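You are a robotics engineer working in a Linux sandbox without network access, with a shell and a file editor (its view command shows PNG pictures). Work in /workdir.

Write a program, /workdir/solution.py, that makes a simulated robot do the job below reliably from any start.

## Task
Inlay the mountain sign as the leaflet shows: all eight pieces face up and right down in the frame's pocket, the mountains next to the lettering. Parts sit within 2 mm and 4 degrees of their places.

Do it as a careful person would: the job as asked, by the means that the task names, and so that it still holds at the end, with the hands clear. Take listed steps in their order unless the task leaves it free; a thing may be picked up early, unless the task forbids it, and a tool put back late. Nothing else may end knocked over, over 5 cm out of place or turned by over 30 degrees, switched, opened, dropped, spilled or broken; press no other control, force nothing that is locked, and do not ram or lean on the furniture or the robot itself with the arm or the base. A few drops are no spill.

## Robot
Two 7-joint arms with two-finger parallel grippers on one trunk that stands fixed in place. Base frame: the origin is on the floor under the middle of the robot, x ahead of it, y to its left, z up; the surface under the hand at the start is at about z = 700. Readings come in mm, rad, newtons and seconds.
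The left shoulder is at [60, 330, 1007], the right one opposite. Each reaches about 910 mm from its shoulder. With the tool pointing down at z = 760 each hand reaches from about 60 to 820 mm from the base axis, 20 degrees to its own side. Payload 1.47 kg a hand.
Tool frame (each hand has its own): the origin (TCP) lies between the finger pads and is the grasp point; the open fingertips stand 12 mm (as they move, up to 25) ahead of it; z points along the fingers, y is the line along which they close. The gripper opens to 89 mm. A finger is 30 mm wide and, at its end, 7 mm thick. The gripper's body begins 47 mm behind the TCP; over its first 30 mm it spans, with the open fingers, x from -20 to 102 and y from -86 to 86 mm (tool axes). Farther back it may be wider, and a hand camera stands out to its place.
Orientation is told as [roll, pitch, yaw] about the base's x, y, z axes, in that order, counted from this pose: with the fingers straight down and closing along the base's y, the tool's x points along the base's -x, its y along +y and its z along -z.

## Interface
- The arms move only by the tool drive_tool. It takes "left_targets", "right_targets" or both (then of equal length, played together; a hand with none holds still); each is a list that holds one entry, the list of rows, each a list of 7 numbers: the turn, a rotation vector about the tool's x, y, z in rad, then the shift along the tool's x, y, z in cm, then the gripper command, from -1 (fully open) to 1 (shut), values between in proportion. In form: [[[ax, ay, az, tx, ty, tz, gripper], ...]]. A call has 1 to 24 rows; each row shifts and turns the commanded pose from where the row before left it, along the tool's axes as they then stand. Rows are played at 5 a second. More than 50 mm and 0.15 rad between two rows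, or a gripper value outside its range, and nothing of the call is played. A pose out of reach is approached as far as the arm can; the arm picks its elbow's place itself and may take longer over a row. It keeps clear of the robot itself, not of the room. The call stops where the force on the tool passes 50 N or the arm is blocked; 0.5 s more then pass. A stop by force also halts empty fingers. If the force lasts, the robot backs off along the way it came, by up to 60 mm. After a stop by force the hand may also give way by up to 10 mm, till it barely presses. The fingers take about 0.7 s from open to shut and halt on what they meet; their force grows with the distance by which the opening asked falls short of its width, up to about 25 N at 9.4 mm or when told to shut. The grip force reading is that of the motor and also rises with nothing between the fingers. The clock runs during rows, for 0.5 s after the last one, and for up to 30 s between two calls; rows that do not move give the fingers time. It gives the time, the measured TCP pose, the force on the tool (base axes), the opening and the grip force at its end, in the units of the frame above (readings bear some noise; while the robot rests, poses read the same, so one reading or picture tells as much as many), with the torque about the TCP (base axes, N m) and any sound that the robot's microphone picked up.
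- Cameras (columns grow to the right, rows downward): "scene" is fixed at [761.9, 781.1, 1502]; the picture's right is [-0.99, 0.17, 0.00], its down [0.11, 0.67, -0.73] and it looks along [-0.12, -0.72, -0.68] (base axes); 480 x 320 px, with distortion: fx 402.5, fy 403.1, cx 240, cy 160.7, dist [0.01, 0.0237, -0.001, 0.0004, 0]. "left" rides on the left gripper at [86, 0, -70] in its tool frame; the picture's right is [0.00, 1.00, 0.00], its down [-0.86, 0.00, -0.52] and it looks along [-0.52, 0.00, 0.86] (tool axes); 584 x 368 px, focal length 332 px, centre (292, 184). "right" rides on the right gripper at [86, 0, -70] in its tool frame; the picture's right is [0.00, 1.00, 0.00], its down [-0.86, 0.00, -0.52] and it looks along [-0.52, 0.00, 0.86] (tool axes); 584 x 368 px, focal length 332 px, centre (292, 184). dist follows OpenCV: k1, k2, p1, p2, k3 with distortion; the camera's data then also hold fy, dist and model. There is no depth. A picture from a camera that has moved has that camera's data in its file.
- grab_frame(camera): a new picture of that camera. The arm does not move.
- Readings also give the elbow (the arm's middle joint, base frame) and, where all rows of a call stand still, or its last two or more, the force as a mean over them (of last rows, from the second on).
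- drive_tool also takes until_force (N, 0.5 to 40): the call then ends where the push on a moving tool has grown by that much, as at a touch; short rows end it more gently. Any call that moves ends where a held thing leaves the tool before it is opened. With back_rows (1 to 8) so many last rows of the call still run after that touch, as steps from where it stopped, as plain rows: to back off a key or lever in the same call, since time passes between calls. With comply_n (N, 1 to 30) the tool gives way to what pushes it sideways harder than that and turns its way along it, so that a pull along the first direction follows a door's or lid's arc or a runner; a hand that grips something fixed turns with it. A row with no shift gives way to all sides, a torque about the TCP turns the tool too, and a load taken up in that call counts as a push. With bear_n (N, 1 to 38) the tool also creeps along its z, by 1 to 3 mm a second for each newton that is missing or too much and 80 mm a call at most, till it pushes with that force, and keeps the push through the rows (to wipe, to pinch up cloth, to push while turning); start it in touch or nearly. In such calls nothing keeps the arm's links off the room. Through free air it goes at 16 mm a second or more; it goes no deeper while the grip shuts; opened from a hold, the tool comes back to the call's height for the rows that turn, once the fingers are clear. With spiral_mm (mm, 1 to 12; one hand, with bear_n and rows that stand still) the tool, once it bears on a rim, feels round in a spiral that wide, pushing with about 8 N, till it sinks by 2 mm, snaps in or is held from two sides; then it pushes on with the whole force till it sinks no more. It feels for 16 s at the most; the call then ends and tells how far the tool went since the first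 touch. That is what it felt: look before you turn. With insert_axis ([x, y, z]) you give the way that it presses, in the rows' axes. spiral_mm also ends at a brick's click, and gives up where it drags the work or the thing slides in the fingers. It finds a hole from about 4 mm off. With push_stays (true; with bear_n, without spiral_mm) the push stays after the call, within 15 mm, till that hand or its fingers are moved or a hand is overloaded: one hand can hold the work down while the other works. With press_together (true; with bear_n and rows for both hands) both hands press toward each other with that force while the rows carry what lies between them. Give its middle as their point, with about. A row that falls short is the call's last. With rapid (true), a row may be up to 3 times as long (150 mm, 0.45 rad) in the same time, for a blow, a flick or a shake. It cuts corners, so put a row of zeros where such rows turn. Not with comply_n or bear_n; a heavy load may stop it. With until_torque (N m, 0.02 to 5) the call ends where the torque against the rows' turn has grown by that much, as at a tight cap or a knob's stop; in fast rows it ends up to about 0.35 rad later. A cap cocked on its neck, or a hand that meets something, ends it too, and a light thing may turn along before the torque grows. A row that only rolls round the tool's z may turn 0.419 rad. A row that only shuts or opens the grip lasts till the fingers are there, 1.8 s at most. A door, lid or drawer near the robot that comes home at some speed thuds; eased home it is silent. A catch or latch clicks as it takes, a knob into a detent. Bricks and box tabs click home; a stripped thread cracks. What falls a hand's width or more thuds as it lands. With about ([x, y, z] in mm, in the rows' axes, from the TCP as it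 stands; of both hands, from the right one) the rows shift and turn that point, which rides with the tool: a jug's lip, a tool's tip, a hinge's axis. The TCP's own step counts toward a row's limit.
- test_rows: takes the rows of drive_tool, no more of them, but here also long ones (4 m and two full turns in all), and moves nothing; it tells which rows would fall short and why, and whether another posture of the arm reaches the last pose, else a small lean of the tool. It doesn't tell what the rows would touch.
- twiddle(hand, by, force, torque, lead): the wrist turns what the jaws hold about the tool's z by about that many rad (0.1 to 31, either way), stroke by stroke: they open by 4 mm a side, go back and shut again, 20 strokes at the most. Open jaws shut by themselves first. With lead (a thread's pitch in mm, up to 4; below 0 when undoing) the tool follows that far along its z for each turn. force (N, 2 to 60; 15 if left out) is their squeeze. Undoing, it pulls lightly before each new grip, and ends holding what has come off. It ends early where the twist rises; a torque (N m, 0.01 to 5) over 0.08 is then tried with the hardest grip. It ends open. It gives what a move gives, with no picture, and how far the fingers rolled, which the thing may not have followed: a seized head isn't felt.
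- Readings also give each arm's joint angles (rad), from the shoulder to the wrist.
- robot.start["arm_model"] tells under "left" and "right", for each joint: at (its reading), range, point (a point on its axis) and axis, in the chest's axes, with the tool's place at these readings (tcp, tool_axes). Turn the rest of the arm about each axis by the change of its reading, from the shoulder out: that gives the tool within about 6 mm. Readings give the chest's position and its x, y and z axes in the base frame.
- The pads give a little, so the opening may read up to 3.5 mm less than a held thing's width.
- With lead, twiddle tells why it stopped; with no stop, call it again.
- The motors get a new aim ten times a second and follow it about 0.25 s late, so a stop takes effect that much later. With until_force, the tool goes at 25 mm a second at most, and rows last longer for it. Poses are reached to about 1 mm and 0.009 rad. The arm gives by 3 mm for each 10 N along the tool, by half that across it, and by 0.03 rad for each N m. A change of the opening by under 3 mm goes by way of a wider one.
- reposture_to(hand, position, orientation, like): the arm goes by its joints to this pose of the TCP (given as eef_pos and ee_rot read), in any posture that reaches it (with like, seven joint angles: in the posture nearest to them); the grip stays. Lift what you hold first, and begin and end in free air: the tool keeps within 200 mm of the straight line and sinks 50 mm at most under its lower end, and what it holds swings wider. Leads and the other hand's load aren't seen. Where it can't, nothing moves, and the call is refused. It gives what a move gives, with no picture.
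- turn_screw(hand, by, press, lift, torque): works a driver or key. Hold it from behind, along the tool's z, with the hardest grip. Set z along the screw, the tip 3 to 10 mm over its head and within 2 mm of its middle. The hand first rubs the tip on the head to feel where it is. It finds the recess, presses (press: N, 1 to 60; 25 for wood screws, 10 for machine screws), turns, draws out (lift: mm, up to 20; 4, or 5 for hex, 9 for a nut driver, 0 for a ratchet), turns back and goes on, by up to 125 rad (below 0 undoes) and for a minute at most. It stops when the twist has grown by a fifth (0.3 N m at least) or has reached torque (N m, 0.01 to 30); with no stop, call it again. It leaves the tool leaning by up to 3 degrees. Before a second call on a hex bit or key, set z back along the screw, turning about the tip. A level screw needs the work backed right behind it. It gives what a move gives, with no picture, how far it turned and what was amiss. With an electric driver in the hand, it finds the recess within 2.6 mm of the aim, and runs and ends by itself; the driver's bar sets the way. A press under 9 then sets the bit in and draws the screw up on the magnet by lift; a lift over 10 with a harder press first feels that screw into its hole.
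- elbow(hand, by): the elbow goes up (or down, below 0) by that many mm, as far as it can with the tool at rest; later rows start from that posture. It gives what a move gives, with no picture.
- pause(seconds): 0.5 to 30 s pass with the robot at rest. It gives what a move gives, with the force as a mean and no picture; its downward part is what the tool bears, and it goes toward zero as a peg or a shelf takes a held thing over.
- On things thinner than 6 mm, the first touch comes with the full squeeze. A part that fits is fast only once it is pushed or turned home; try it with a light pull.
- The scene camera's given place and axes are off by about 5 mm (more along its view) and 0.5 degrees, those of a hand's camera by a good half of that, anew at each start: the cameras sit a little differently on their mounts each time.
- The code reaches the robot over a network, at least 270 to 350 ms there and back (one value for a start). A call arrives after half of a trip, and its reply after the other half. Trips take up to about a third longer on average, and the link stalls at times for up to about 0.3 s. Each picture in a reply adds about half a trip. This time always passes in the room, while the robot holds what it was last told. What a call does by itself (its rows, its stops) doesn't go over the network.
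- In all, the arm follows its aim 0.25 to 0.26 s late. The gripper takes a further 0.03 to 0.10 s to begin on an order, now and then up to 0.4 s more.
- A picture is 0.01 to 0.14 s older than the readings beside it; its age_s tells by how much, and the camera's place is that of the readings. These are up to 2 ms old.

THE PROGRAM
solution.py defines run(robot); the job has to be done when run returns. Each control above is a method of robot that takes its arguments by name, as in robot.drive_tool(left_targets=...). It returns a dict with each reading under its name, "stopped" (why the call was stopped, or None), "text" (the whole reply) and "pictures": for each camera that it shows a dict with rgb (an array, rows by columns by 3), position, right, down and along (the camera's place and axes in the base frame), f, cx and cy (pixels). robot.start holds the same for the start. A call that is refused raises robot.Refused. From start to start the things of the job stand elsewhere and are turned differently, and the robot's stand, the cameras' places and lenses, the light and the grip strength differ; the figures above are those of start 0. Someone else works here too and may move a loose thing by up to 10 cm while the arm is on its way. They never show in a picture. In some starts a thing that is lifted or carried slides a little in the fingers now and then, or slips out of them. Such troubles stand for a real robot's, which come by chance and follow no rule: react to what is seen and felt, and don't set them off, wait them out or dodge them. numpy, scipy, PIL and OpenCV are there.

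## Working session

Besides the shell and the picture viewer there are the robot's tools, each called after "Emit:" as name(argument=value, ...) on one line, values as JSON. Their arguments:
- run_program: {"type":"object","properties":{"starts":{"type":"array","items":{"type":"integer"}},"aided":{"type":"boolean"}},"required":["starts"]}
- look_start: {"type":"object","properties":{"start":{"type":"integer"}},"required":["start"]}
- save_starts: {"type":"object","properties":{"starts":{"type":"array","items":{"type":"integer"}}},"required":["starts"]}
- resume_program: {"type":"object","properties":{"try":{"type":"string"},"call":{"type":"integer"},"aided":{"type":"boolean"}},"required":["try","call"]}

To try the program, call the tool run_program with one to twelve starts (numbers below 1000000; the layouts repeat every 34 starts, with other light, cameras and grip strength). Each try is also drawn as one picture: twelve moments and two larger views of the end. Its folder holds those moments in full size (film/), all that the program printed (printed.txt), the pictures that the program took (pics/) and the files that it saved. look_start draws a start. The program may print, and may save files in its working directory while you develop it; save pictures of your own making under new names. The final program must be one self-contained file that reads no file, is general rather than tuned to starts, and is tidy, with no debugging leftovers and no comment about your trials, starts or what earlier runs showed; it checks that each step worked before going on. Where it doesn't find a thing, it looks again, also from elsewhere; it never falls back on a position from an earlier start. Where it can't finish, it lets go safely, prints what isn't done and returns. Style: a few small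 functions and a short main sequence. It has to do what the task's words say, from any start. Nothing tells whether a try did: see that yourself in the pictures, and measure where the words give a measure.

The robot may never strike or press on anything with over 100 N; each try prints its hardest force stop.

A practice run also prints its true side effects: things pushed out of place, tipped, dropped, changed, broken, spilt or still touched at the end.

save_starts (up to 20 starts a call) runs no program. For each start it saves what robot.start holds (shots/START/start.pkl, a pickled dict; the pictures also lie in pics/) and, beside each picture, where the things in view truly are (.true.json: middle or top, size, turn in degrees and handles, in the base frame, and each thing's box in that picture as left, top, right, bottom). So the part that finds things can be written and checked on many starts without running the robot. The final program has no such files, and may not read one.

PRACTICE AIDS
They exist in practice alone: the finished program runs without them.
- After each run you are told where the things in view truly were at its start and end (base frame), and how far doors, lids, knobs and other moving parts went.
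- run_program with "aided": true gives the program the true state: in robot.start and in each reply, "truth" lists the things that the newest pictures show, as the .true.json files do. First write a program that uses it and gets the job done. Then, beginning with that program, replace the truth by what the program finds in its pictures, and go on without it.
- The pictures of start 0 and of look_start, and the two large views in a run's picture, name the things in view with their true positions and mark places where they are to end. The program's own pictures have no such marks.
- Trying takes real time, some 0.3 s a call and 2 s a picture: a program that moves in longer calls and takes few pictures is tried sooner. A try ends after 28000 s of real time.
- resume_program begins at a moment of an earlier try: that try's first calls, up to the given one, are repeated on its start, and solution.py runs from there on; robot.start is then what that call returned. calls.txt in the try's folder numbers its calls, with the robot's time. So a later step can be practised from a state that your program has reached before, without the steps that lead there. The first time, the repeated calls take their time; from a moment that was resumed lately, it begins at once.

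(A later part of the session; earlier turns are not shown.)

Emit:
run_program(starts=[15,20,0,1,3,4])

```text
start 15: the program ran to its end; ended at 813 s after 420 calls; force stops 0; side effects: none; picture: runs/025_start15/film.png
truly, at the start (base frame, mm): maple sign frame middle [589.0, -93.0, 710.0], turned -134.0 degrees; brown mountain piece middle [495.0, -245.0, 712.0], turned -154.0 degrees; blue sky piece middle [411.0, -138.0, 709.0], turned -140.0 degrees; red mountain piece middle [574.0, 116.0, 712.0], turned -153.0 degrees; blue sky piece middle [629.0, 164.0, 709.0], turned -125.0 degrees; brown mountain piece middle [455.0, 5.0, 712.0], turned -161.0 degrees; blue sky piece middle [690.0, 60.0, 709.0], turned -163.0 degrees; red mountain piece middle [734.0, -25.0, 712.0], turned -131.0 degrees; blue sky piece middle [521.0, 52.0, 709.0], turned -153.0 degrees; cast cap lifter middle [745.0, 147.0, 711.0], turned -121.0 degrees
truly, at the end (base frame, mm): maple sign frame middle [589.0, -93.0, 710.0], turned -134.0 degrees; brown mountain piece middle [626.0, -45.0, 725.0], turned -134.0 degrees; blue sky piece middle [649.0, -68.0, 722.0], turned -134.0 degrees; red mountain piece middle [598.0, -74.0, 725.0], turned -134.0 degrees; blue sky piece middle [626.0, -101.0, 722.0], turned -134.0 degrees; brown mountain piece middle [568.0, -100.0, 725.0], turned -133.0 degrees; blue sky piece middle [599.0, -130.0, 722.0], turned -134.0 degrees; red mountain piece middle [540.0, -129.0, 725.0], turned -134.0 degrees; blue sky piece middle [565.0, -153.0, 722.0], turned -134.0 degrees
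.6 699.4 yaw -154.0 tilt -0.0,0.0>
[386 742s]     rank 2.90 0.81 <520.3 43.6 699.4 yaw -154.0 tilt -0.0,0.0>
[386 742s] located blue sky piece 4 2.90 0.81 <520.3 43.6 699.4 yaw -154.0 tilt -0.0,0.0> <-113.3 -177.1 -13.0 yaw -20.1 tilt -0.0,0.0>
[386 742s] PLAN blue sky piece 4 right 0.00 39.70 57.70 <-2.1 9.5 36.6 az -90.0 z 0.00,0.00> None
[389 761s]   at right <526.7 37.2 796.0 az 116.0 z -0.00,0.00> stretch 519 roll 1.78/1.57
[391 762s]   track blue sky piece 4 [0.78 0.78] <-0.4 -0.2 -0.0 yaw -0.2 tilt 0.0,-0.0>
[393 767s]   track blue sky piece 4 [0.62 0.62] <-0.2 -0.5 0.0 yaw 0.1 tilt -0.0,-0.0>
[395 770s]   gentle 1.80 7.40
[396 771s] gripped 39.50 39.70 <-0.5 0.4 -0.5 yaw -0.1 tilt -0.0,-0.0> [-0.50 0.20 2.30]
[398 774s]   watch blue sky piece 4 0.91 <0.3 -0.2 0.0 yaw -0.0 tilt -0.0,-0.6>
[399 778s]   at right <574.6 -171.4 782.0 az 136.0 z 0.01,-0.01> stretch 461 roll 1.08/0.97
[400 778s]   watch blue sky piece 4 0.81 <0.0 -0.2 0.0 yaw -0.0 tilt 0.0,-0.4>
[400 778s]   track frame [0.86] <-0.1 -1.4 -0.0 yaw -0.0 tilt 0.0,-0.0>
[404 784s]   watch blue sky piece 4 0.74 <-0.2 0.2 0.0 yaw -0.0 tilt 0.0,0.1>
[404 784s]   slid? 0.86 1.66 <-0.4 0.9 1.2 yaw -0.1 tilt -0.0,0.0>
[404 784s]   track frame [1.00] <0.1 0.2 -0.0 yaw 0.0 tilt -0.0,-0.0>
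[408 790s] aimed <-0.2 -1.1 1.9 yaw 0.1 tilt 0.3,-0.0> 4.22 [-0.10 -0.20 -0.20] False
[409 792s] entered <-0.9 -0.6 -2.1 yaw 0.1 tilt 0.2,-0.2> 0.15 [-0.50 -0.30 2.20] False
[410 793s] rested <-0.9 -0.6 -2.1 yaw 0.1 tilt 0.2,-0.2> 0.15 [0.30 -0.70 1.80] False
[414 801s] touched -0.06 [0.40 1.60 0.80] stopped in row 11 (right hand): the force on the tool changed by as mu
[418 806s] frame [0.74 0.00] <587.8 -92.8 699.4 yaw -133.8 tilt 0.0,-0.0>
[418 806s] inspect brown mountain piece 1 0.50 0.91 <-0.9 0.2 0.0 yaw 0.9 tilt -0.0,-0.0>
[418 806s] inspect red mountain piece 2 0.94 0.90 <-0.9 0.3 0.0 yaw -0.3 tilt -0.0,-0.0>
[418 806s] inspect brown mountain piece 3 0.93 0.91 <-1.0 0.2 0.0 yaw 0.4 tilt 0.0,-0.0>
[418 806s] inspect red mountain piece 4 0.74 0.88 <-1.3 0.1 0.0 yaw -0.5 tilt 0.0,-0.0>
[418 806s] inspect blue sky piece 1 0.67 0.90 <-0.7 1.1 0.0 yaw 0.0 tilt -0.0,-0.0>
[418 806s] inspect blue sky piece 2 0.51 0.97 <-0.4 0.1 0.0 yaw -2.2 tilt -0.0,-0.0>
[418 806s] inspect blue sky piece 3 0.66 1.00 <-0.1 0.6 0.0 yaw 0.4 tilt 0.0,-0.0>
[418 806s] inspect blue sky piece 4 0.58 0.98 <-0.9 0.5 -0.0 yaw -0.4 tilt -0.0,-0.0>
[419 811s]   at right <310.5 -348.3 1041.8 az 120.1 z -0.01,-0.01> stretch 333 roll 0.98/1.22

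start 20: the program ran to its end; ended at 711 s after 384 calls; force stops 0; side effects: none; picture: runs/025_start20/film.png
truly, at the start (base frame, mm): maple sign frame middle [620.0, -132.0, 710.0], turned -140.0 degrees; brown mountain piece middle [503.0, -272.0, 712.0], turned -132.0 degrees; blue sky piece middle [432.0, -184.0, 709.0], turned -155.0 degrees; red mountain piece middle [618.0, 82.0, 712.0], turned -126.0 degrees; blue sky piece middle [694.0, 154.0, 709.0], turned -129.0 degrees; brown mountain piece middle [461.0, -41.0, 712.0], turned 135.0 degrees; blue sky piece middle [696.0, 35.0, 709.0], turned -145.0 degrees; red mountain piece middle [795.0, -69.0, 712.0], turned -111.0 degrees; blue sky piece middle [565.0, 25.0, 709.0], turned -129.0 degrees
truly, at the end (base frame, mm): maple sign frame middle [620.0, -131.0, 710.0], turned -140.0 degrees; brown mountain piece middle [662.0, -87.0, 725.0], turned -140.0 degrees; blue sky piece middle [682.0, -110.0, 722.0], turned -140.0 degrees; red mountain piece middle [632.0, -113.0, 725.0], turned -140.0 degrees; blue sky piece middle [657.0, -142.0, 722.0], turned -139.0 degrees; brown mountain piece middle [599.0, -135.0, 725.0], turned -140.0 degrees; blue sky piece middle [626.0, -168.0, 722.0], turned -140.0 degrees; red mountain piece middle [569.0, -161.0, 725.0], turned -139.0 degrees; blue sky piece middle [591.0, -188.0, 722.0], turned -140.0 degrees
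.8 yaw -144.5 tilt -0.0,0.0>
[356 653s]     rank 2.98 0.86 <589.8 32.5 699.8 yaw -144.5 tilt -0.0,0.0>
[356 653s]     rank 2.98 0.86 <589.8 32.5 699.8 yaw -144.5 tilt -0.0,0.0>
[356 653s] located blue sky piece 4 2.98 0.86 <589.8 32.5 699.8 yaw -144.5 tilt -0.0,0.0> <-144.6 -176.2 -13.0 yaw -5.0 tilt 0.0,0.0>
[356 653s] PLAN blue sky piece 4 right 0.00 39.70 57.70 <-2.1 9.5 36.6 az 90.0 z 0.00,0.00> None
[358 666s]   at right <596.4 25.4 797.4 az -54.2 z -0.01,0.00> stretch 570 roll -1.61/-1.47
[359 666s]   track blue sky piece 4 [0.95] <0.4 0.2 -0.0 yaw -0.0 tilt 0.0,0.0>
[361 671s]   track blue sky piece 4 [0.76 0.76] <0.1 0.5 -0.0 yaw 0.3 tilt 0.0,0.0>
[363 674s]   gentle 1.90 3.70
[364 675s] gripped 39.60 39.70 <-0.1 -0.2 -0.3 yaw -0.3 tilt -0.1,0.1> [0.90 0.50 0.30]
[366 678s]   watch blue sky piece 4 0.82 <1.0 0.0 0.0 yaw 0.1 tilt 0.0,0.4>
[367 682s]   at right <600.9 -206.1 782.5 az -49.3 z -0.01,0.00> stretch 483 roll -2.06/-1.91
[368 682s]   watch blue sky piece 4 0.89 <0.1 -0.2 -0.0 yaw 0.0 tilt 0.0,0.3>
[368 682s]   track frame [0.93] <0.5 0.3 -0.0 yaw -0.1 tilt -0.0,-0.0>
[372 687s]   watch blue sky piece 4 0.77 <-0.0 -0.1 -0.0 yaw 0.1 tilt 0.0,-0.0>
[372 687s]   track frame [1.00] <-0.1 0.5 0.0 yaw 0.1 tilt -0.0,-0.0>
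[373 690s] aimed <-0.2 -0.5 1.7 yaw -0.0 tilt -0.0,0.1> 3.75 [-0.10 -0.10 -1.10] False
[374 692s] entered <-0.8 -0.8 -2.4 yaw 0.1 tilt -0.1,0.3> -0.32 [-1.20 -3.40 2.10] False
[375 694s] rested <-0.8 -0.8 -2.4 yaw -0.0 tilt -0.1,0.3> -0.32 [-1.30 -2.50 2.40] False
[379 701s] touched -0.51 [-0.40 0.40 -0.20] stopped in row 12 (right hand): the force on the tool changed by as mu
[383 706s] frame [0.78 0.00] <620.8 -130.5 699.8 yaw -139.6 tilt -0.0,-0.0>
[383 706s] inspect brown mountain piece 1 0.55 0.90 <-0.7 -0.4 0.0 yaw 0.9 tilt -0.0,-0.0>
[383 706s] inspect red mountain piece 2 0.55 0.91 <-0.3 -0.3 0.0 yaw -0.4 tilt -0.0,0.0>
[383 706s] inspect brown mountain piece 3 0.70 0.90 <-0.8 -0.8 0.0 yaw 0.0 tilt -0.0,0.0>
[383 706s] inspect red mountain piece 4 0.56 0.90 <-0.1 -0.3 -0.0 yaw -0.2 tilt 0.0,-0.0>
[383 706s] inspect blue sky piece 1 0.63 0.76 <-0.6 -0.4 0.0 yaw -0.3 tilt -0.0,-0.0>
[383 706s] inspect blue sky piece 2 0.57 0.84 <0.2 0.9 -0.0 yaw 4.1 tilt -0.0,-0.0>
[383 706s] inspect blue sky piece 3 0.67 0.82 <0.5 0.7 0.0 yaw -0.6 tilt 0.0,-0.0>
[383 706s] inspect blue sky piece 4 0.56 0.82 <0.2 -0.1 -0.0 yaw -0.7 tilt 0.0,-0.0>
[384 711s]   at right <312.5 -345.3 1040.1 az -80.0 z -0.00,0.00> stretch 331 roll -1.81/-1.86

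start 0: the program ran to its end; ended at 1908 s after 821 calls; force stops 0; side effects: none; picture: runs/025_start0/film.png
truly, at the start (base frame, mm): maple sign frame middle [589.0, -118.0, 710.0], turned -121.0 degrees; brown mountain piece middle [486.0, -264.0, 712.0], turned 119.0 degrees; blue sky piece middle [370.0, -93.0, 709.0], turned -105.0 degrees; red mountain piece middle [585.0, 115.0, 712.0], turned -136.0 degrees; blue sky piece middle [648.0, 180.0, 709.0], turned -112.0 degrees; brown mountain piece middle [425.0, -29.0, 712.0], turned -149.0 degrees; blue sky piece middle [654.0, 36.0, 709.0], turned -126.0 degrees; red mountain piece middle [782.0, -72.0, 712.0], turned -137.0 degrees; blue sky piece middle [490.0, 20.0, 709.0], turned -143.0 degrees; cast cap lifter middle [745.0, 147.0, 711.0], turned -121.0 degrees
truly, at the end (base frame, mm): maple sign frame middle [589.0, -118.0, 710.0], turned -121.0 degrees; brown mountain piece middle [614.0, -64.0, 725.0], turned -121.0 degrees; blue sky piece middle [641.0, -80.0, 722.0], turned -121.0 degrees; red mountain piece middle [593.0, -99.0, 725.0], turned -121.0 degrees; blue sky piece middle [401.0, -73.0, 709.0], turned 140.0 degrees; brown mountain piece middle [570.0, -131.0, 725.0], turned -121.0 degrees; blue sky piece middle [654.0, 36.0, 709.0], turned -126.0 degrees; red mountain piece middle [550.0, -165.0, 725.0], turned -121.0 degrees; blue sky piece middle [490.0, 20.0, 709.0], turned -143.0 degrees
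9.8 az 15.0 z 0.14,0.04> stretch 426 roll 1.70/1.77
[790 1824s]     rank 2.73 0.79 <403.0 -66.7 716.8 az 80.2 z 0.01,-0.00>
[790 1824s]     rank 2.73 0.79 <403.0 -66.7 716.8 az 80.2 z 0.01,-0.00>
[790 1824s]     rank 2.73 0.79 <403.0 -66.7 716.8 az 80.2 z 0.01,-0.00>
[790 1824s]     rank 2.72 0.79 <403.0 -66.7 716.8 az 80.2 z 0.01,-0.00>
[790 1824s] located blue sky piece 2 2.73 0.79 <403.0 -66.7 716.8 az 80.2 z 0.01,-0.00> <67.7 -226.5 4.2 az -159.4 z -0.00,0.01>
[790 1824s] found blue sky piece 4 0.94 <493.4 11.9 699.6 yaw -143.1 tilt -0.0,0.0>
[790 1824s] found blue sky piece 3 0.93 <660.0 35.7 699.6 yaw -126.4 tilt 0.0,0.0>
[790 1824s] PLAN blue sky piece 2 left 7.41 39.70 57.70 <-2.1 -6.0 -13.6 yaw 90.0 tilt -37.4,0.0> <402.9 -66.6 717.9 az -40.3 z -0.01,-0.01>
[792 1844s]   at left <447.1 -70.4 776.8 az -9.5 z -0.63,0.11> stretch 630 roll 2.69/2.77
[797 1852s]   gentle 2.00 4.20
[798 1854s] gripped 39.70 39.70 <0.5 -0.2 -0.8 yaw 0.2 tilt -0.1,-0.2> [-0.20 -0.30 0.20]
[799 1856s]   at left <436.2 -71.1 773.1 az -10.0 z -0.63,0.11> stretch 622 roll 2.70/2.79
[800 1856s]   watch blue sky piece 2 0.76 <0.4 0.1 0.0 yaw -0.0 tilt 0.0,0.0>
[802 1866s]   at left <382.8 -93.4 765.8 az -130.4 z 0.42,0.49> stretch 522 roll -2.42/-1.54
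[805 1874s] laid <-0.2 0.0 -1.7 yaw -0.1 tilt 0.1,-0.3>
[809 1882s]   at left <560.7 -14.8 954.7 az -74.8 z 0.00,0.01> stretch 567 roll -2.44/-2.35
[810 1882s] frame [0.80 0.00 0.00] <589.2 -119.5 699.6 yaw -120.5 tilt 0.0,-0.0>
[812 1887s]   at left <425.3 -65.2 899.6 az -179.8 z 0.20,-0.00> stretch 449 roll -1.01/-1.01
[815 1892s]   at left <423.2 13.3 879.0 az -105.1 z -0.04,-0.14> stretch 408 roll -1.85/-1.83
[819 1895s]     rank 2.69 0.78 <403.0 -67.0 716.9 az -40.1 z 0.00,-0.02>
[819 1895s]     rank 2.68 0.78 <403.0 -67.0 716.9 az -40.1 z 0.00,-0.02>
[819 1895s]     rank 2.68 0.78 <403.1 -66.9 716.9 az -40.1 z 0.00,-0.02>
[819 1895s]     rank 2.67 0.77 <403.1 -66.9 716.9 az -40.1 z 0.00,-0.02>
[819 1895s] located blue sky piece 2 2.69 0.78 <403.0 -67.0 716.9 az -40.1 z 0.00,-0.02> <67.1 -226.0 4.3 az 80.3 z 0.02,0.02>
[819 1895s] found blue sky piece 4 0.87 <492.6 12.1 699.6 yaw -143.0 tilt -0.0,0.0>
Looking again: the blue sky piece 2 cannot be brought to a handy place.
Giving up: too many tries.
[820 1906s]   at left <308.3 345.5 1041.3 az -30.1 z 0.01,0.00> stretch 329 roll -2.55/-2.80
Not done: the blue sky piece 2 is not inlaid.
Not done: the blue sky piece 3 is not inlaid.
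Not done: the blue sky piece 4 is not inlaid.

start 1: the program ran to its end; ended at 764 s after 386 calls; force stops 0; side effects: none; picture: runs/025_start1/film.png
truly, at the start (base frame, mm): maple sign frame middle [629.0, -247.0, 710.0], turned -141.0 degrees; brown mountain piece middle [466.0, -295.0, 712.0], turned -123.0 degrees; blue sky piece middle [381.0, -212.0, 709.0], turned -10.0 degrees; red mountain piece middle [617.0, 7.0, 712.0], turned -157.0 degrees; blue sky piece middle [682.0, 80.0, 709.0], turned -112.0 degrees; brown mountain piece middle [473.0, -147.0, 712.0], turned -146.0 degrees; blue sky piece middle [710.0, -91.0, 709.0], turned -165.0 degrees; red mountain piece middle [806.0, -189.0, 712.0], turned -145.0 degrees; blue sky piece middle [550.0, -36.0, 709.0], turned -150.0 degrees
truly, at the end (base frame, mm): maple sign frame middle [628.0, -246.0, 710.0], turned -141.0 degrees; brown mountain piece middle [671.0, -203.0, 725.0], turned -141.0 degrees; blue sky piece middle [691.0, -228.0, 722.0], turned -141.0 degrees; red mountain piece middle [640.0, -228.0, 725.0], turned -141.0 degrees; blue sky piece middle [664.0, -258.0, 722.0], turned -141.0 degrees; brown mountain piece middle [607.0, -250.0, 725.0], turned -141.0 degrees; blue sky piece middle [634.0, -283.0, 722.0], turned -141.0 degrees; red mountain piece middle [576.0, -275.0, 725.0], turned -141.0 degrees; blue sky piece middle [597.0, -301.0, 722.0], turned -141.0 degrees
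truly, parts that move: sanding disc turns from 0 (shut) to 360 (open) degrees: 0 at the start, 0 to 0 on the way, 0 at the end
3 [3.70 -1.40 1.00] False
[352 702s] entered <0.6 -2.0 -2.5 yaw 0.1 tilt -0.0,-0.0> -0.36 [1.80 -1.10 3.00] False
[353 703s] rested <0.6 -2.0 -2.6 yaw 0.1 tilt -0.1,-0.0> -0.46 [2.60 -0.60 2.10] False
[357 711s] touched -0.44 [1.10 0.00 0.50] stopped in row 12 (right hand): the force on the tool changed by as mu
[358 713s] PLAN blue sky piece 4 right 0.00 39.70 57.70 <-2.1 9.5 36.6 az 90.0 z 0.00,0.00> None
[360 717s]   at right <559.8 -50.8 797.6 az -59.7 z -0.01,0.01> stretch 498 roll -1.60/-1.55
[361 717s]   track blue sky piece 4 [0.97] <0.7 0.5 0.0 yaw -0.1 tilt 0.0,0.0>
[363 722s]   track blue sky piece 4 [0.47 0.47] <-0.1 0.8 0.0 yaw -0.0 tilt -0.0,0.0>
[366 726s]   gentle 2.00 6.00
[367 727s] gripped 39.70 39.70 <0.2 -0.2 -0.5 yaw 0.0 tilt -0.0,-0.1> [-0.20 -0.30 0.60]
[369 730s]   watch blue sky piece 4 0.83 <0.4 -0.5 0.0 yaw 0.0 tilt 0.0,0.9>
[370 734s]   at right <610.1 -322.1 782.6 az -51.2 z -0.01,0.01> stretch 477 roll -2.24/-2.21
[371 734s]   watch blue sky piece 4 0.83 <-0.0 -0.1 0.0 yaw 0.1 tilt 0.0,0.3>
[371 734s]   track frame [0.97] <0.9 -1.3 0.0 yaw -0.1 tilt -0.0,-0.0>
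[374 739s]   watch blue sky piece 4 0.89 <-0.0 0.0 0.0 yaw 0.1 tilt 0.0,0.0>
[374 739s]   track frame [1.00] <0.0 0.1 0.0 yaw 0.0 tilt 0.0,0.0>
[375 742s] aimed <-0.2 -0.5 2.0 yaw 0.0 tilt -0.1,-0.1> 3.89 [0.30 -0.60 -0.60] False
[376 745s] entered <-0.3 -0.8 -2.2 yaw 0.0 tilt -0.2,-0.1> -0.31 [-1.10 0.00 2.20] False
[377 746s] rested <-0.3 -0.8 -2.2 yaw 0.0 tilt -0.2,-0.1> -0.31 [-0.20 -0.20 2.50] False
[381 754s] touched -0.34 [-0.50 0.10 0.60] stopped in row 12 (right hand): the force on the tool changed by as mu
[385 759s] frame [0.77 0.00] <628.2 -245.7 699.8 yaw -141.2 tilt -0.0,-0.0>
[385 759s] inspect brown mountain piece 1 0.66 0.90 <-0.4 -0.2 0.0 yaw -0.4 tilt -0.0,0.0>
[385 759s] inspect red mountain piece 2 0.55 0.92 <-0.6 -0.1 0.0 yaw -0.1 tilt -0.0,0.0>
[385 759s] inspect brown mountain piece 3 0.77 0.90 <-1.2 -0.5 0.0 yaw 0.2 tilt -0.0,0.0>
[385 759s] inspect red mountain piece 4 0.52 0.89 <-0.5 -0.3 -0.0 yaw -1.2 tilt 0.0,-0.0>
[385 759s] inspect blue sky piece 1 0.63 0.79 <-0.5 0.6 0.0 yaw -0.2 tilt -0.0,-0.0>
[385 759s] inspect blue sky piece 2 0.57 0.85 <0.4 0.4 -0.0 yaw 3.8 tilt -0.0,-0.0>
[385 759s] inspect blue sky piece 3 0.71 0.84 <-0.8 0.3 -0.0 yaw 0.4 tilt -0.0,-0.0>
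[385 759s] inspect blue sky piece 4 0.61 0.83 <-1.0 -0.6 -0.0 yaw -0.0 tilt 0.0,-0.0>
[386 764s]   at right <309.5 -345.8 1039.0 az -70.1 z 0.00,0.01> stretch 328 roll -1.99/-1.98

start 3: the program ran to its end; ended at 723 s after 381 calls; force stops 0; side effects: none; picture: runs/025_start3/film.png
truly, at the start (base frame, mm): maple sign frame middle [632.0, -100.0, 710.0], turned -132.0 degrees; brown mountain piece middle [479.0, -172.0, 712.0], turned -120.0 degrees; blue sky piece middle [416.0, -85.0, 709.0], turned 126.0 degrees; red mountain piece middle [614.0, 117.0, 712.0], turned -158.0 degrees; blue sky piece middle [690.0, 159.0, 709.0], turned -132.0 degrees; brown mountain piece middle [509.0, -5.0, 712.0], turned -119.0 degrees; blue sky piece middle [693.0, 54.0, 709.0], turned -140.0 degrees; red mountain piece middle [794.0, -6.0, 712.0], turned -154.0 degrees; blue sky piece middle [554.0, 57.0, 709.0], turned -120.0 degrees; cast cap lifter middle [780.0, 182.0, 711.0], turned -121.0 degrees
truly, at the end (base frame, mm): maple sign frame middle [630.0, -98.0, 710.0], turned -132.0 degrees; brown mountain piece middle [666.0, -49.0, 725.0], turned -132.0 degrees; blue sky piece middle [689.0, -69.0, 722.0], turned -132.0 degrees; red mountain piece middle [640.0, -78.0, 725.0], turned -132.0 degrees; blue sky piece middle [668.0, -104.0, 722.0], turned -132.0 degrees; brown mountain piece middle [610.0, -105.0, 725.0], turned -132.0 degrees; blue sky piece middle [642.0, -133.0, 722.0], turned -132.0 degrees; red mountain piece middle [583.0, -134.0, 725.0], turned -132.0 degrees; blue sky piece middle [609.0, -157.0, 722.0], turned -132.0 degrees
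10 -0.30] False
[341 654s] entered <-0.1 -0.8 -2.2 yaw 0.3 tilt -0.1,-0.3> -0.42 [1.10 -2.00 3.40] False
[342 655s] rested <-0.1 -0.8 -2.2 yaw 0.3 tilt -0.1,-0.3> -0.42 [2.40 0.10 2.40] False
[346 663s] touched -0.34 [0.30 -1.10 1.20] stopped in row 13 (right hand): the force on the tool changed by as mu
[347 665s] PLAN blue sky piece 4 right 0.00 39.70 57.70 <-2.1 9.5 36.6 az 90.0 z 0.00,0.00> None
[349 669s]   at right <570.7 48.4 796.2 az -30.5 z -0.00,-0.00> stretch 562 roll -1.97/-1.84
[350 669s]   track blue sky piece 4 [0.90] <0.3 0.1 0.0 yaw -0.0 tilt 0.0,0.0>
[352 674s]   track blue sky piece 4 [0.71 0.71] <-0.1 0.3 0.0 yaw 0.1 tilt -0.0,0.0>
[356 679s]   gentle 1.90 6.00
[357 680s] gripped 39.60 39.70 <0.1 0.0 -0.8 yaw -0.1 tilt 0.3,-0.6> [-0.20 -0.70 3.00]
[359 683s]   watch blue sky piece 4 0.77 <0.3 -0.3 0.1 yaw 0.1 tilt 0.0,0.2>
[360 687s]   at right <620.9 -175.1 784.0 az -42.1 z 0.01,0.01> stretch 503 roll -2.14/-2.03
[361 687s]   watch blue sky piece 4 0.83 <-0.1 -0.0 0.1 yaw 0.0 tilt -0.0,-0.0>
[361 687s]   track frame [0.94] <0.4 0.7 0.0 yaw -0.1 tilt -0.0,-0.0>
[367 695s]   watch blue sky piece 4 0.88 <-0.0 -0.2 0.1 yaw 0.0 tilt -0.0,0.1>
[367 695s]   track frame [0.96] <0.2 -0.7 -0.0 yaw -0.0 tilt 0.0,0.0>
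[370 700s] aimed <-0.3 -0.9 2.2 yaw 0.1 tilt 0.1,-0.3> 4.62 [-0.20 -3.10 0.00] False
[371 703s] entered <-1.5 -0.3 -1.7 yaw -0.0 tilt 0.2,-0.4> 0.70 [-1.40 -3.80 1.70] False
[372 704s] rested <-1.5 -0.3 -1.8 yaw -0.0 tilt 0.2,-0.4> 0.60 [-1.30 -3.40 0.90] False
[376 712s] touched -0.44 [0.00 -1.30 0.70] stopped in row 12 (right hand): the force on the tool changed by as mu
[380 718s] frame [0.79 0.00 -0.06] <631.0 -97.9 699.7 yaw -132.0 tilt -0.0,-0.0>
[380 718s] inspect brown mountain piece 1 0.71 0.90 <-0.5 -0.7 0.0 yaw -0.1 tilt -0.0,0.0>
[380 718s] inspect red mountain piece 2 0.62 0.92 <-0.6 -0.2 0.0 yaw 0.2 tilt -0.0,0.0>
[380 718s] inspect brown mountain piece 3 0.77 0.90 <-1.1 -0.5 0.0 yaw 0.1 tilt -0.0,0.0>
[380 718s] inspect red mountain piece 4 0.74 0.90 <-1.0 -0.2 -0.0 yaw 0.3 tilt -0.0,-0.0>
[380 718s] inspect blue sky piece 1 0.61 0.77 <-0.7 -0.5 0.0 yaw -0.2 tilt -0.0,-0.0>
[380 718s] inspect blue sky piece 2 0.55 0.86 <-0.3 0.8 -0.0 yaw 3.0 tilt -0.0,-0.0>
[380 718s] inspect blue sky piece 3 0.71 0.82 <-0.7 -0.1 0.0 yaw -0.1 tilt -0.0,-0.0>
[380 718s] inspect blue sky piece 4 0.50 0.80 <-0.4 0.0 -0.0 yaw 2.0 tilt -0.0,-0.0>
[381 723s]   at right <311.4 -346.5 1036.9 az -70.0 z -0.00,0.00> stretch 328 roll -1.99/-2.00

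start 4: the program ran to its end; ended at 804 s after 414 calls; force stops 0; side effects: none; picture: runs/025_start4/film.png
truly, at the start (base frame, mm): maple sign frame middle [643.0, -97.0, 710.0], turned -151.0 degrees; brown mountain piece middle [461.0, -157.0, 712.0], turned -121.0 degrees; blue sky piece middle [384.0, -65.0, 709.0], turned -150.0 degrees; red mountain piece middle [608.0, 168.0, 712.0], turned -140.0 degrees; blue sky piece middle [687.0, 240.0, 709.0], turned -130.0 degrees; brown mountain piece middle [452.0, 8.0, 712.0], turned -145.0 degrees; blue sky piece middle [712.0, 52.0, 709.0], turned -131.0 degrees; red mountain piece middle [818.0, -40.0, 712.0], turned -135.0 degrees; blue sky piece middle [541.0, 38.0, 709.0], turned -132.0 degrees
truly, at the end (base frame, mm): maple sign frame middle [643.0, -97.0, 710.0], turned -151.0 degrees; brown mountain piece middle [692.0, -61.0, 725.0], turned -151.0 degrees; blue sky piece middle [708.0, -88.0, 722.0], turned -151.0 degrees; red mountain piece middle [658.0, -81.0, 725.0], turned -151.0 degrees; blue sky piece middle [677.0, -115.0, 722.0], turned -151.0 degrees; brown mountain piece middle [621.0, -97.0, 725.0], turned -151.0 degrees; blue sky piece middle [642.0, -134.0, 722.0], turned -151.0 degrees; red mountain piece middle [586.0, -117.0, 725.0], turned -151.0 degrees; blue sky piece middle [604.0, -147.0, 722.0], turned -151.0 degrees
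 739s] touched -0.05 [0.40 0.10 0.50] stopped in row 12 (right hand): the force on the tool changed by as mu
[380 741s] PLAN blue sky piece 4 right 0.00 39.70 57.70 <-2.1 9.5 36.6 az 90.0 z 0.00,0.00> None
[382 744s]   at right <555.3 24.0 796.8 az -41.7 z -0.00,0.00> stretch 535 roll -1.80/-1.64
[383 744s]   track blue sky piece 4 [0.97] <-0.4 -0.4 0.0 yaw -0.6 tilt -0.0,0.0>
[385 749s]   track blue sky piece 4 [0.70 0.70] <0.2 0.1 0.0 yaw 0.1 tilt -0.0,-0.0>
[387 752s]   gentle 1.80 5.70
[388 754s] gripped 39.50 39.70 <0.0 0.5 0.5 yaw 0.1 tilt -0.2,0.0> [-0.40 0.00 0.00]
[390 756s]   watch blue sky piece 4 0.87 <-0.1 0.3 -0.0 yaw -0.0 tilt -0.0,0.0>
[391 760s]   at right <608.7 -167.7 782.0 az -60.7 z -0.00,0.00> stretch 497 roll -1.80/-1.69
[392 760s]   watch blue sky piece 4 0.92 <-0.0 -0.0 0.0 yaw 0.0 tilt -0.0,0.1>
[392 760s]   track frame [0.94] <-0.2 0.3 0.0 yaw 0.0 tilt 0.0,0.0>
[395 764s]   watch blue sky piece 4 0.94 <-0.0 -0.1 0.1 yaw 0.0 tilt -0.0,-0.1>
[395 764s]   track frame [1.00] <0.2 0.1 0.0 yaw -0.1 tilt -0.0,-0.0>
[399 770s] aimed <-0.8 -0.7 1.6 yaw -0.1 tilt 0.1,0.1> 2.93 [0.50 -0.30 -0.60] False
[400 772s] entered <-1.2 -0.3 -1.3 yaw -0.1 tilt -0.0,0.1> 0.04 [-1.00 -0.40 2.20] False
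[401 774s] rested <-1.2 -0.3 -1.4 yaw -0.1 tilt -0.0,0.1> -0.06 [0.10 0.10 2.90] False
[405 781s] touched -0.25 [-0.60 0.00 0.50] stopped in row 12 (right hand): the force on the tool changed by as mu
[409 786s] frame [0.77 0.00] <643.2 -97.0 699.5 yaw -150.4 tilt 0.0,-0.0>
[409 786s] inspect brown mountain piece 1 0.74 0.90 <-0.3 -0.3 0.0 yaw 0.1 tilt -0.0,0.0>
[409 786s] inspect red mountain piece 2 0.79 0.91 <-0.4 -0.1 -0.0 yaw -0.1 tilt -0.0,-0.0>
[409 786s] inspect brown mountain piece 3 0.80 0.89 <-0.4 -0.2 0.0 yaw -0.1 tilt -0.0,-0.0>
[409 786s] inspect red mountain piece 4 0.64 0.90 <-0.7 0.1 0.0 yaw 0.8 tilt 0.0,-0.0>
[409 786s] inspect blue sky piece 1 0.57 0.72 <-0.5 4.9 0.0 yaw 0.1 tilt -0.0,0.0>
[409 786s] inspect blue sky piece 2 0.60 0.79 <-0.8 3.6 0.0 yaw -0.5 tilt 0.0,0.0>
[409 786s] inspect blue sky piece 3 0.65 0.84 <-0.4 -0.3 0.0 yaw -0.4 tilt -0.0,-0.0>
[409 786s] inspect blue sky piece 4 0.62 0.83 <-0.6 0.3 0.0 yaw -0.1 tilt 0.0,-0.0>
[410 790s]   at right <716.5 -98.3 770.9 az -82.7 z 0.00,0.00> stretch 620 roll -1.36/-1.29
[411 794s] touched -0.25 [-0.80 -1.20 -0.10] stopped in row 13 (right hand): the force on the tool changed by as mu
[414 804s]   at right <310.6 -346.3 1041.6 az -110.1 z -0.01,0.00> stretch 333 roll -1.29/-1.26
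```

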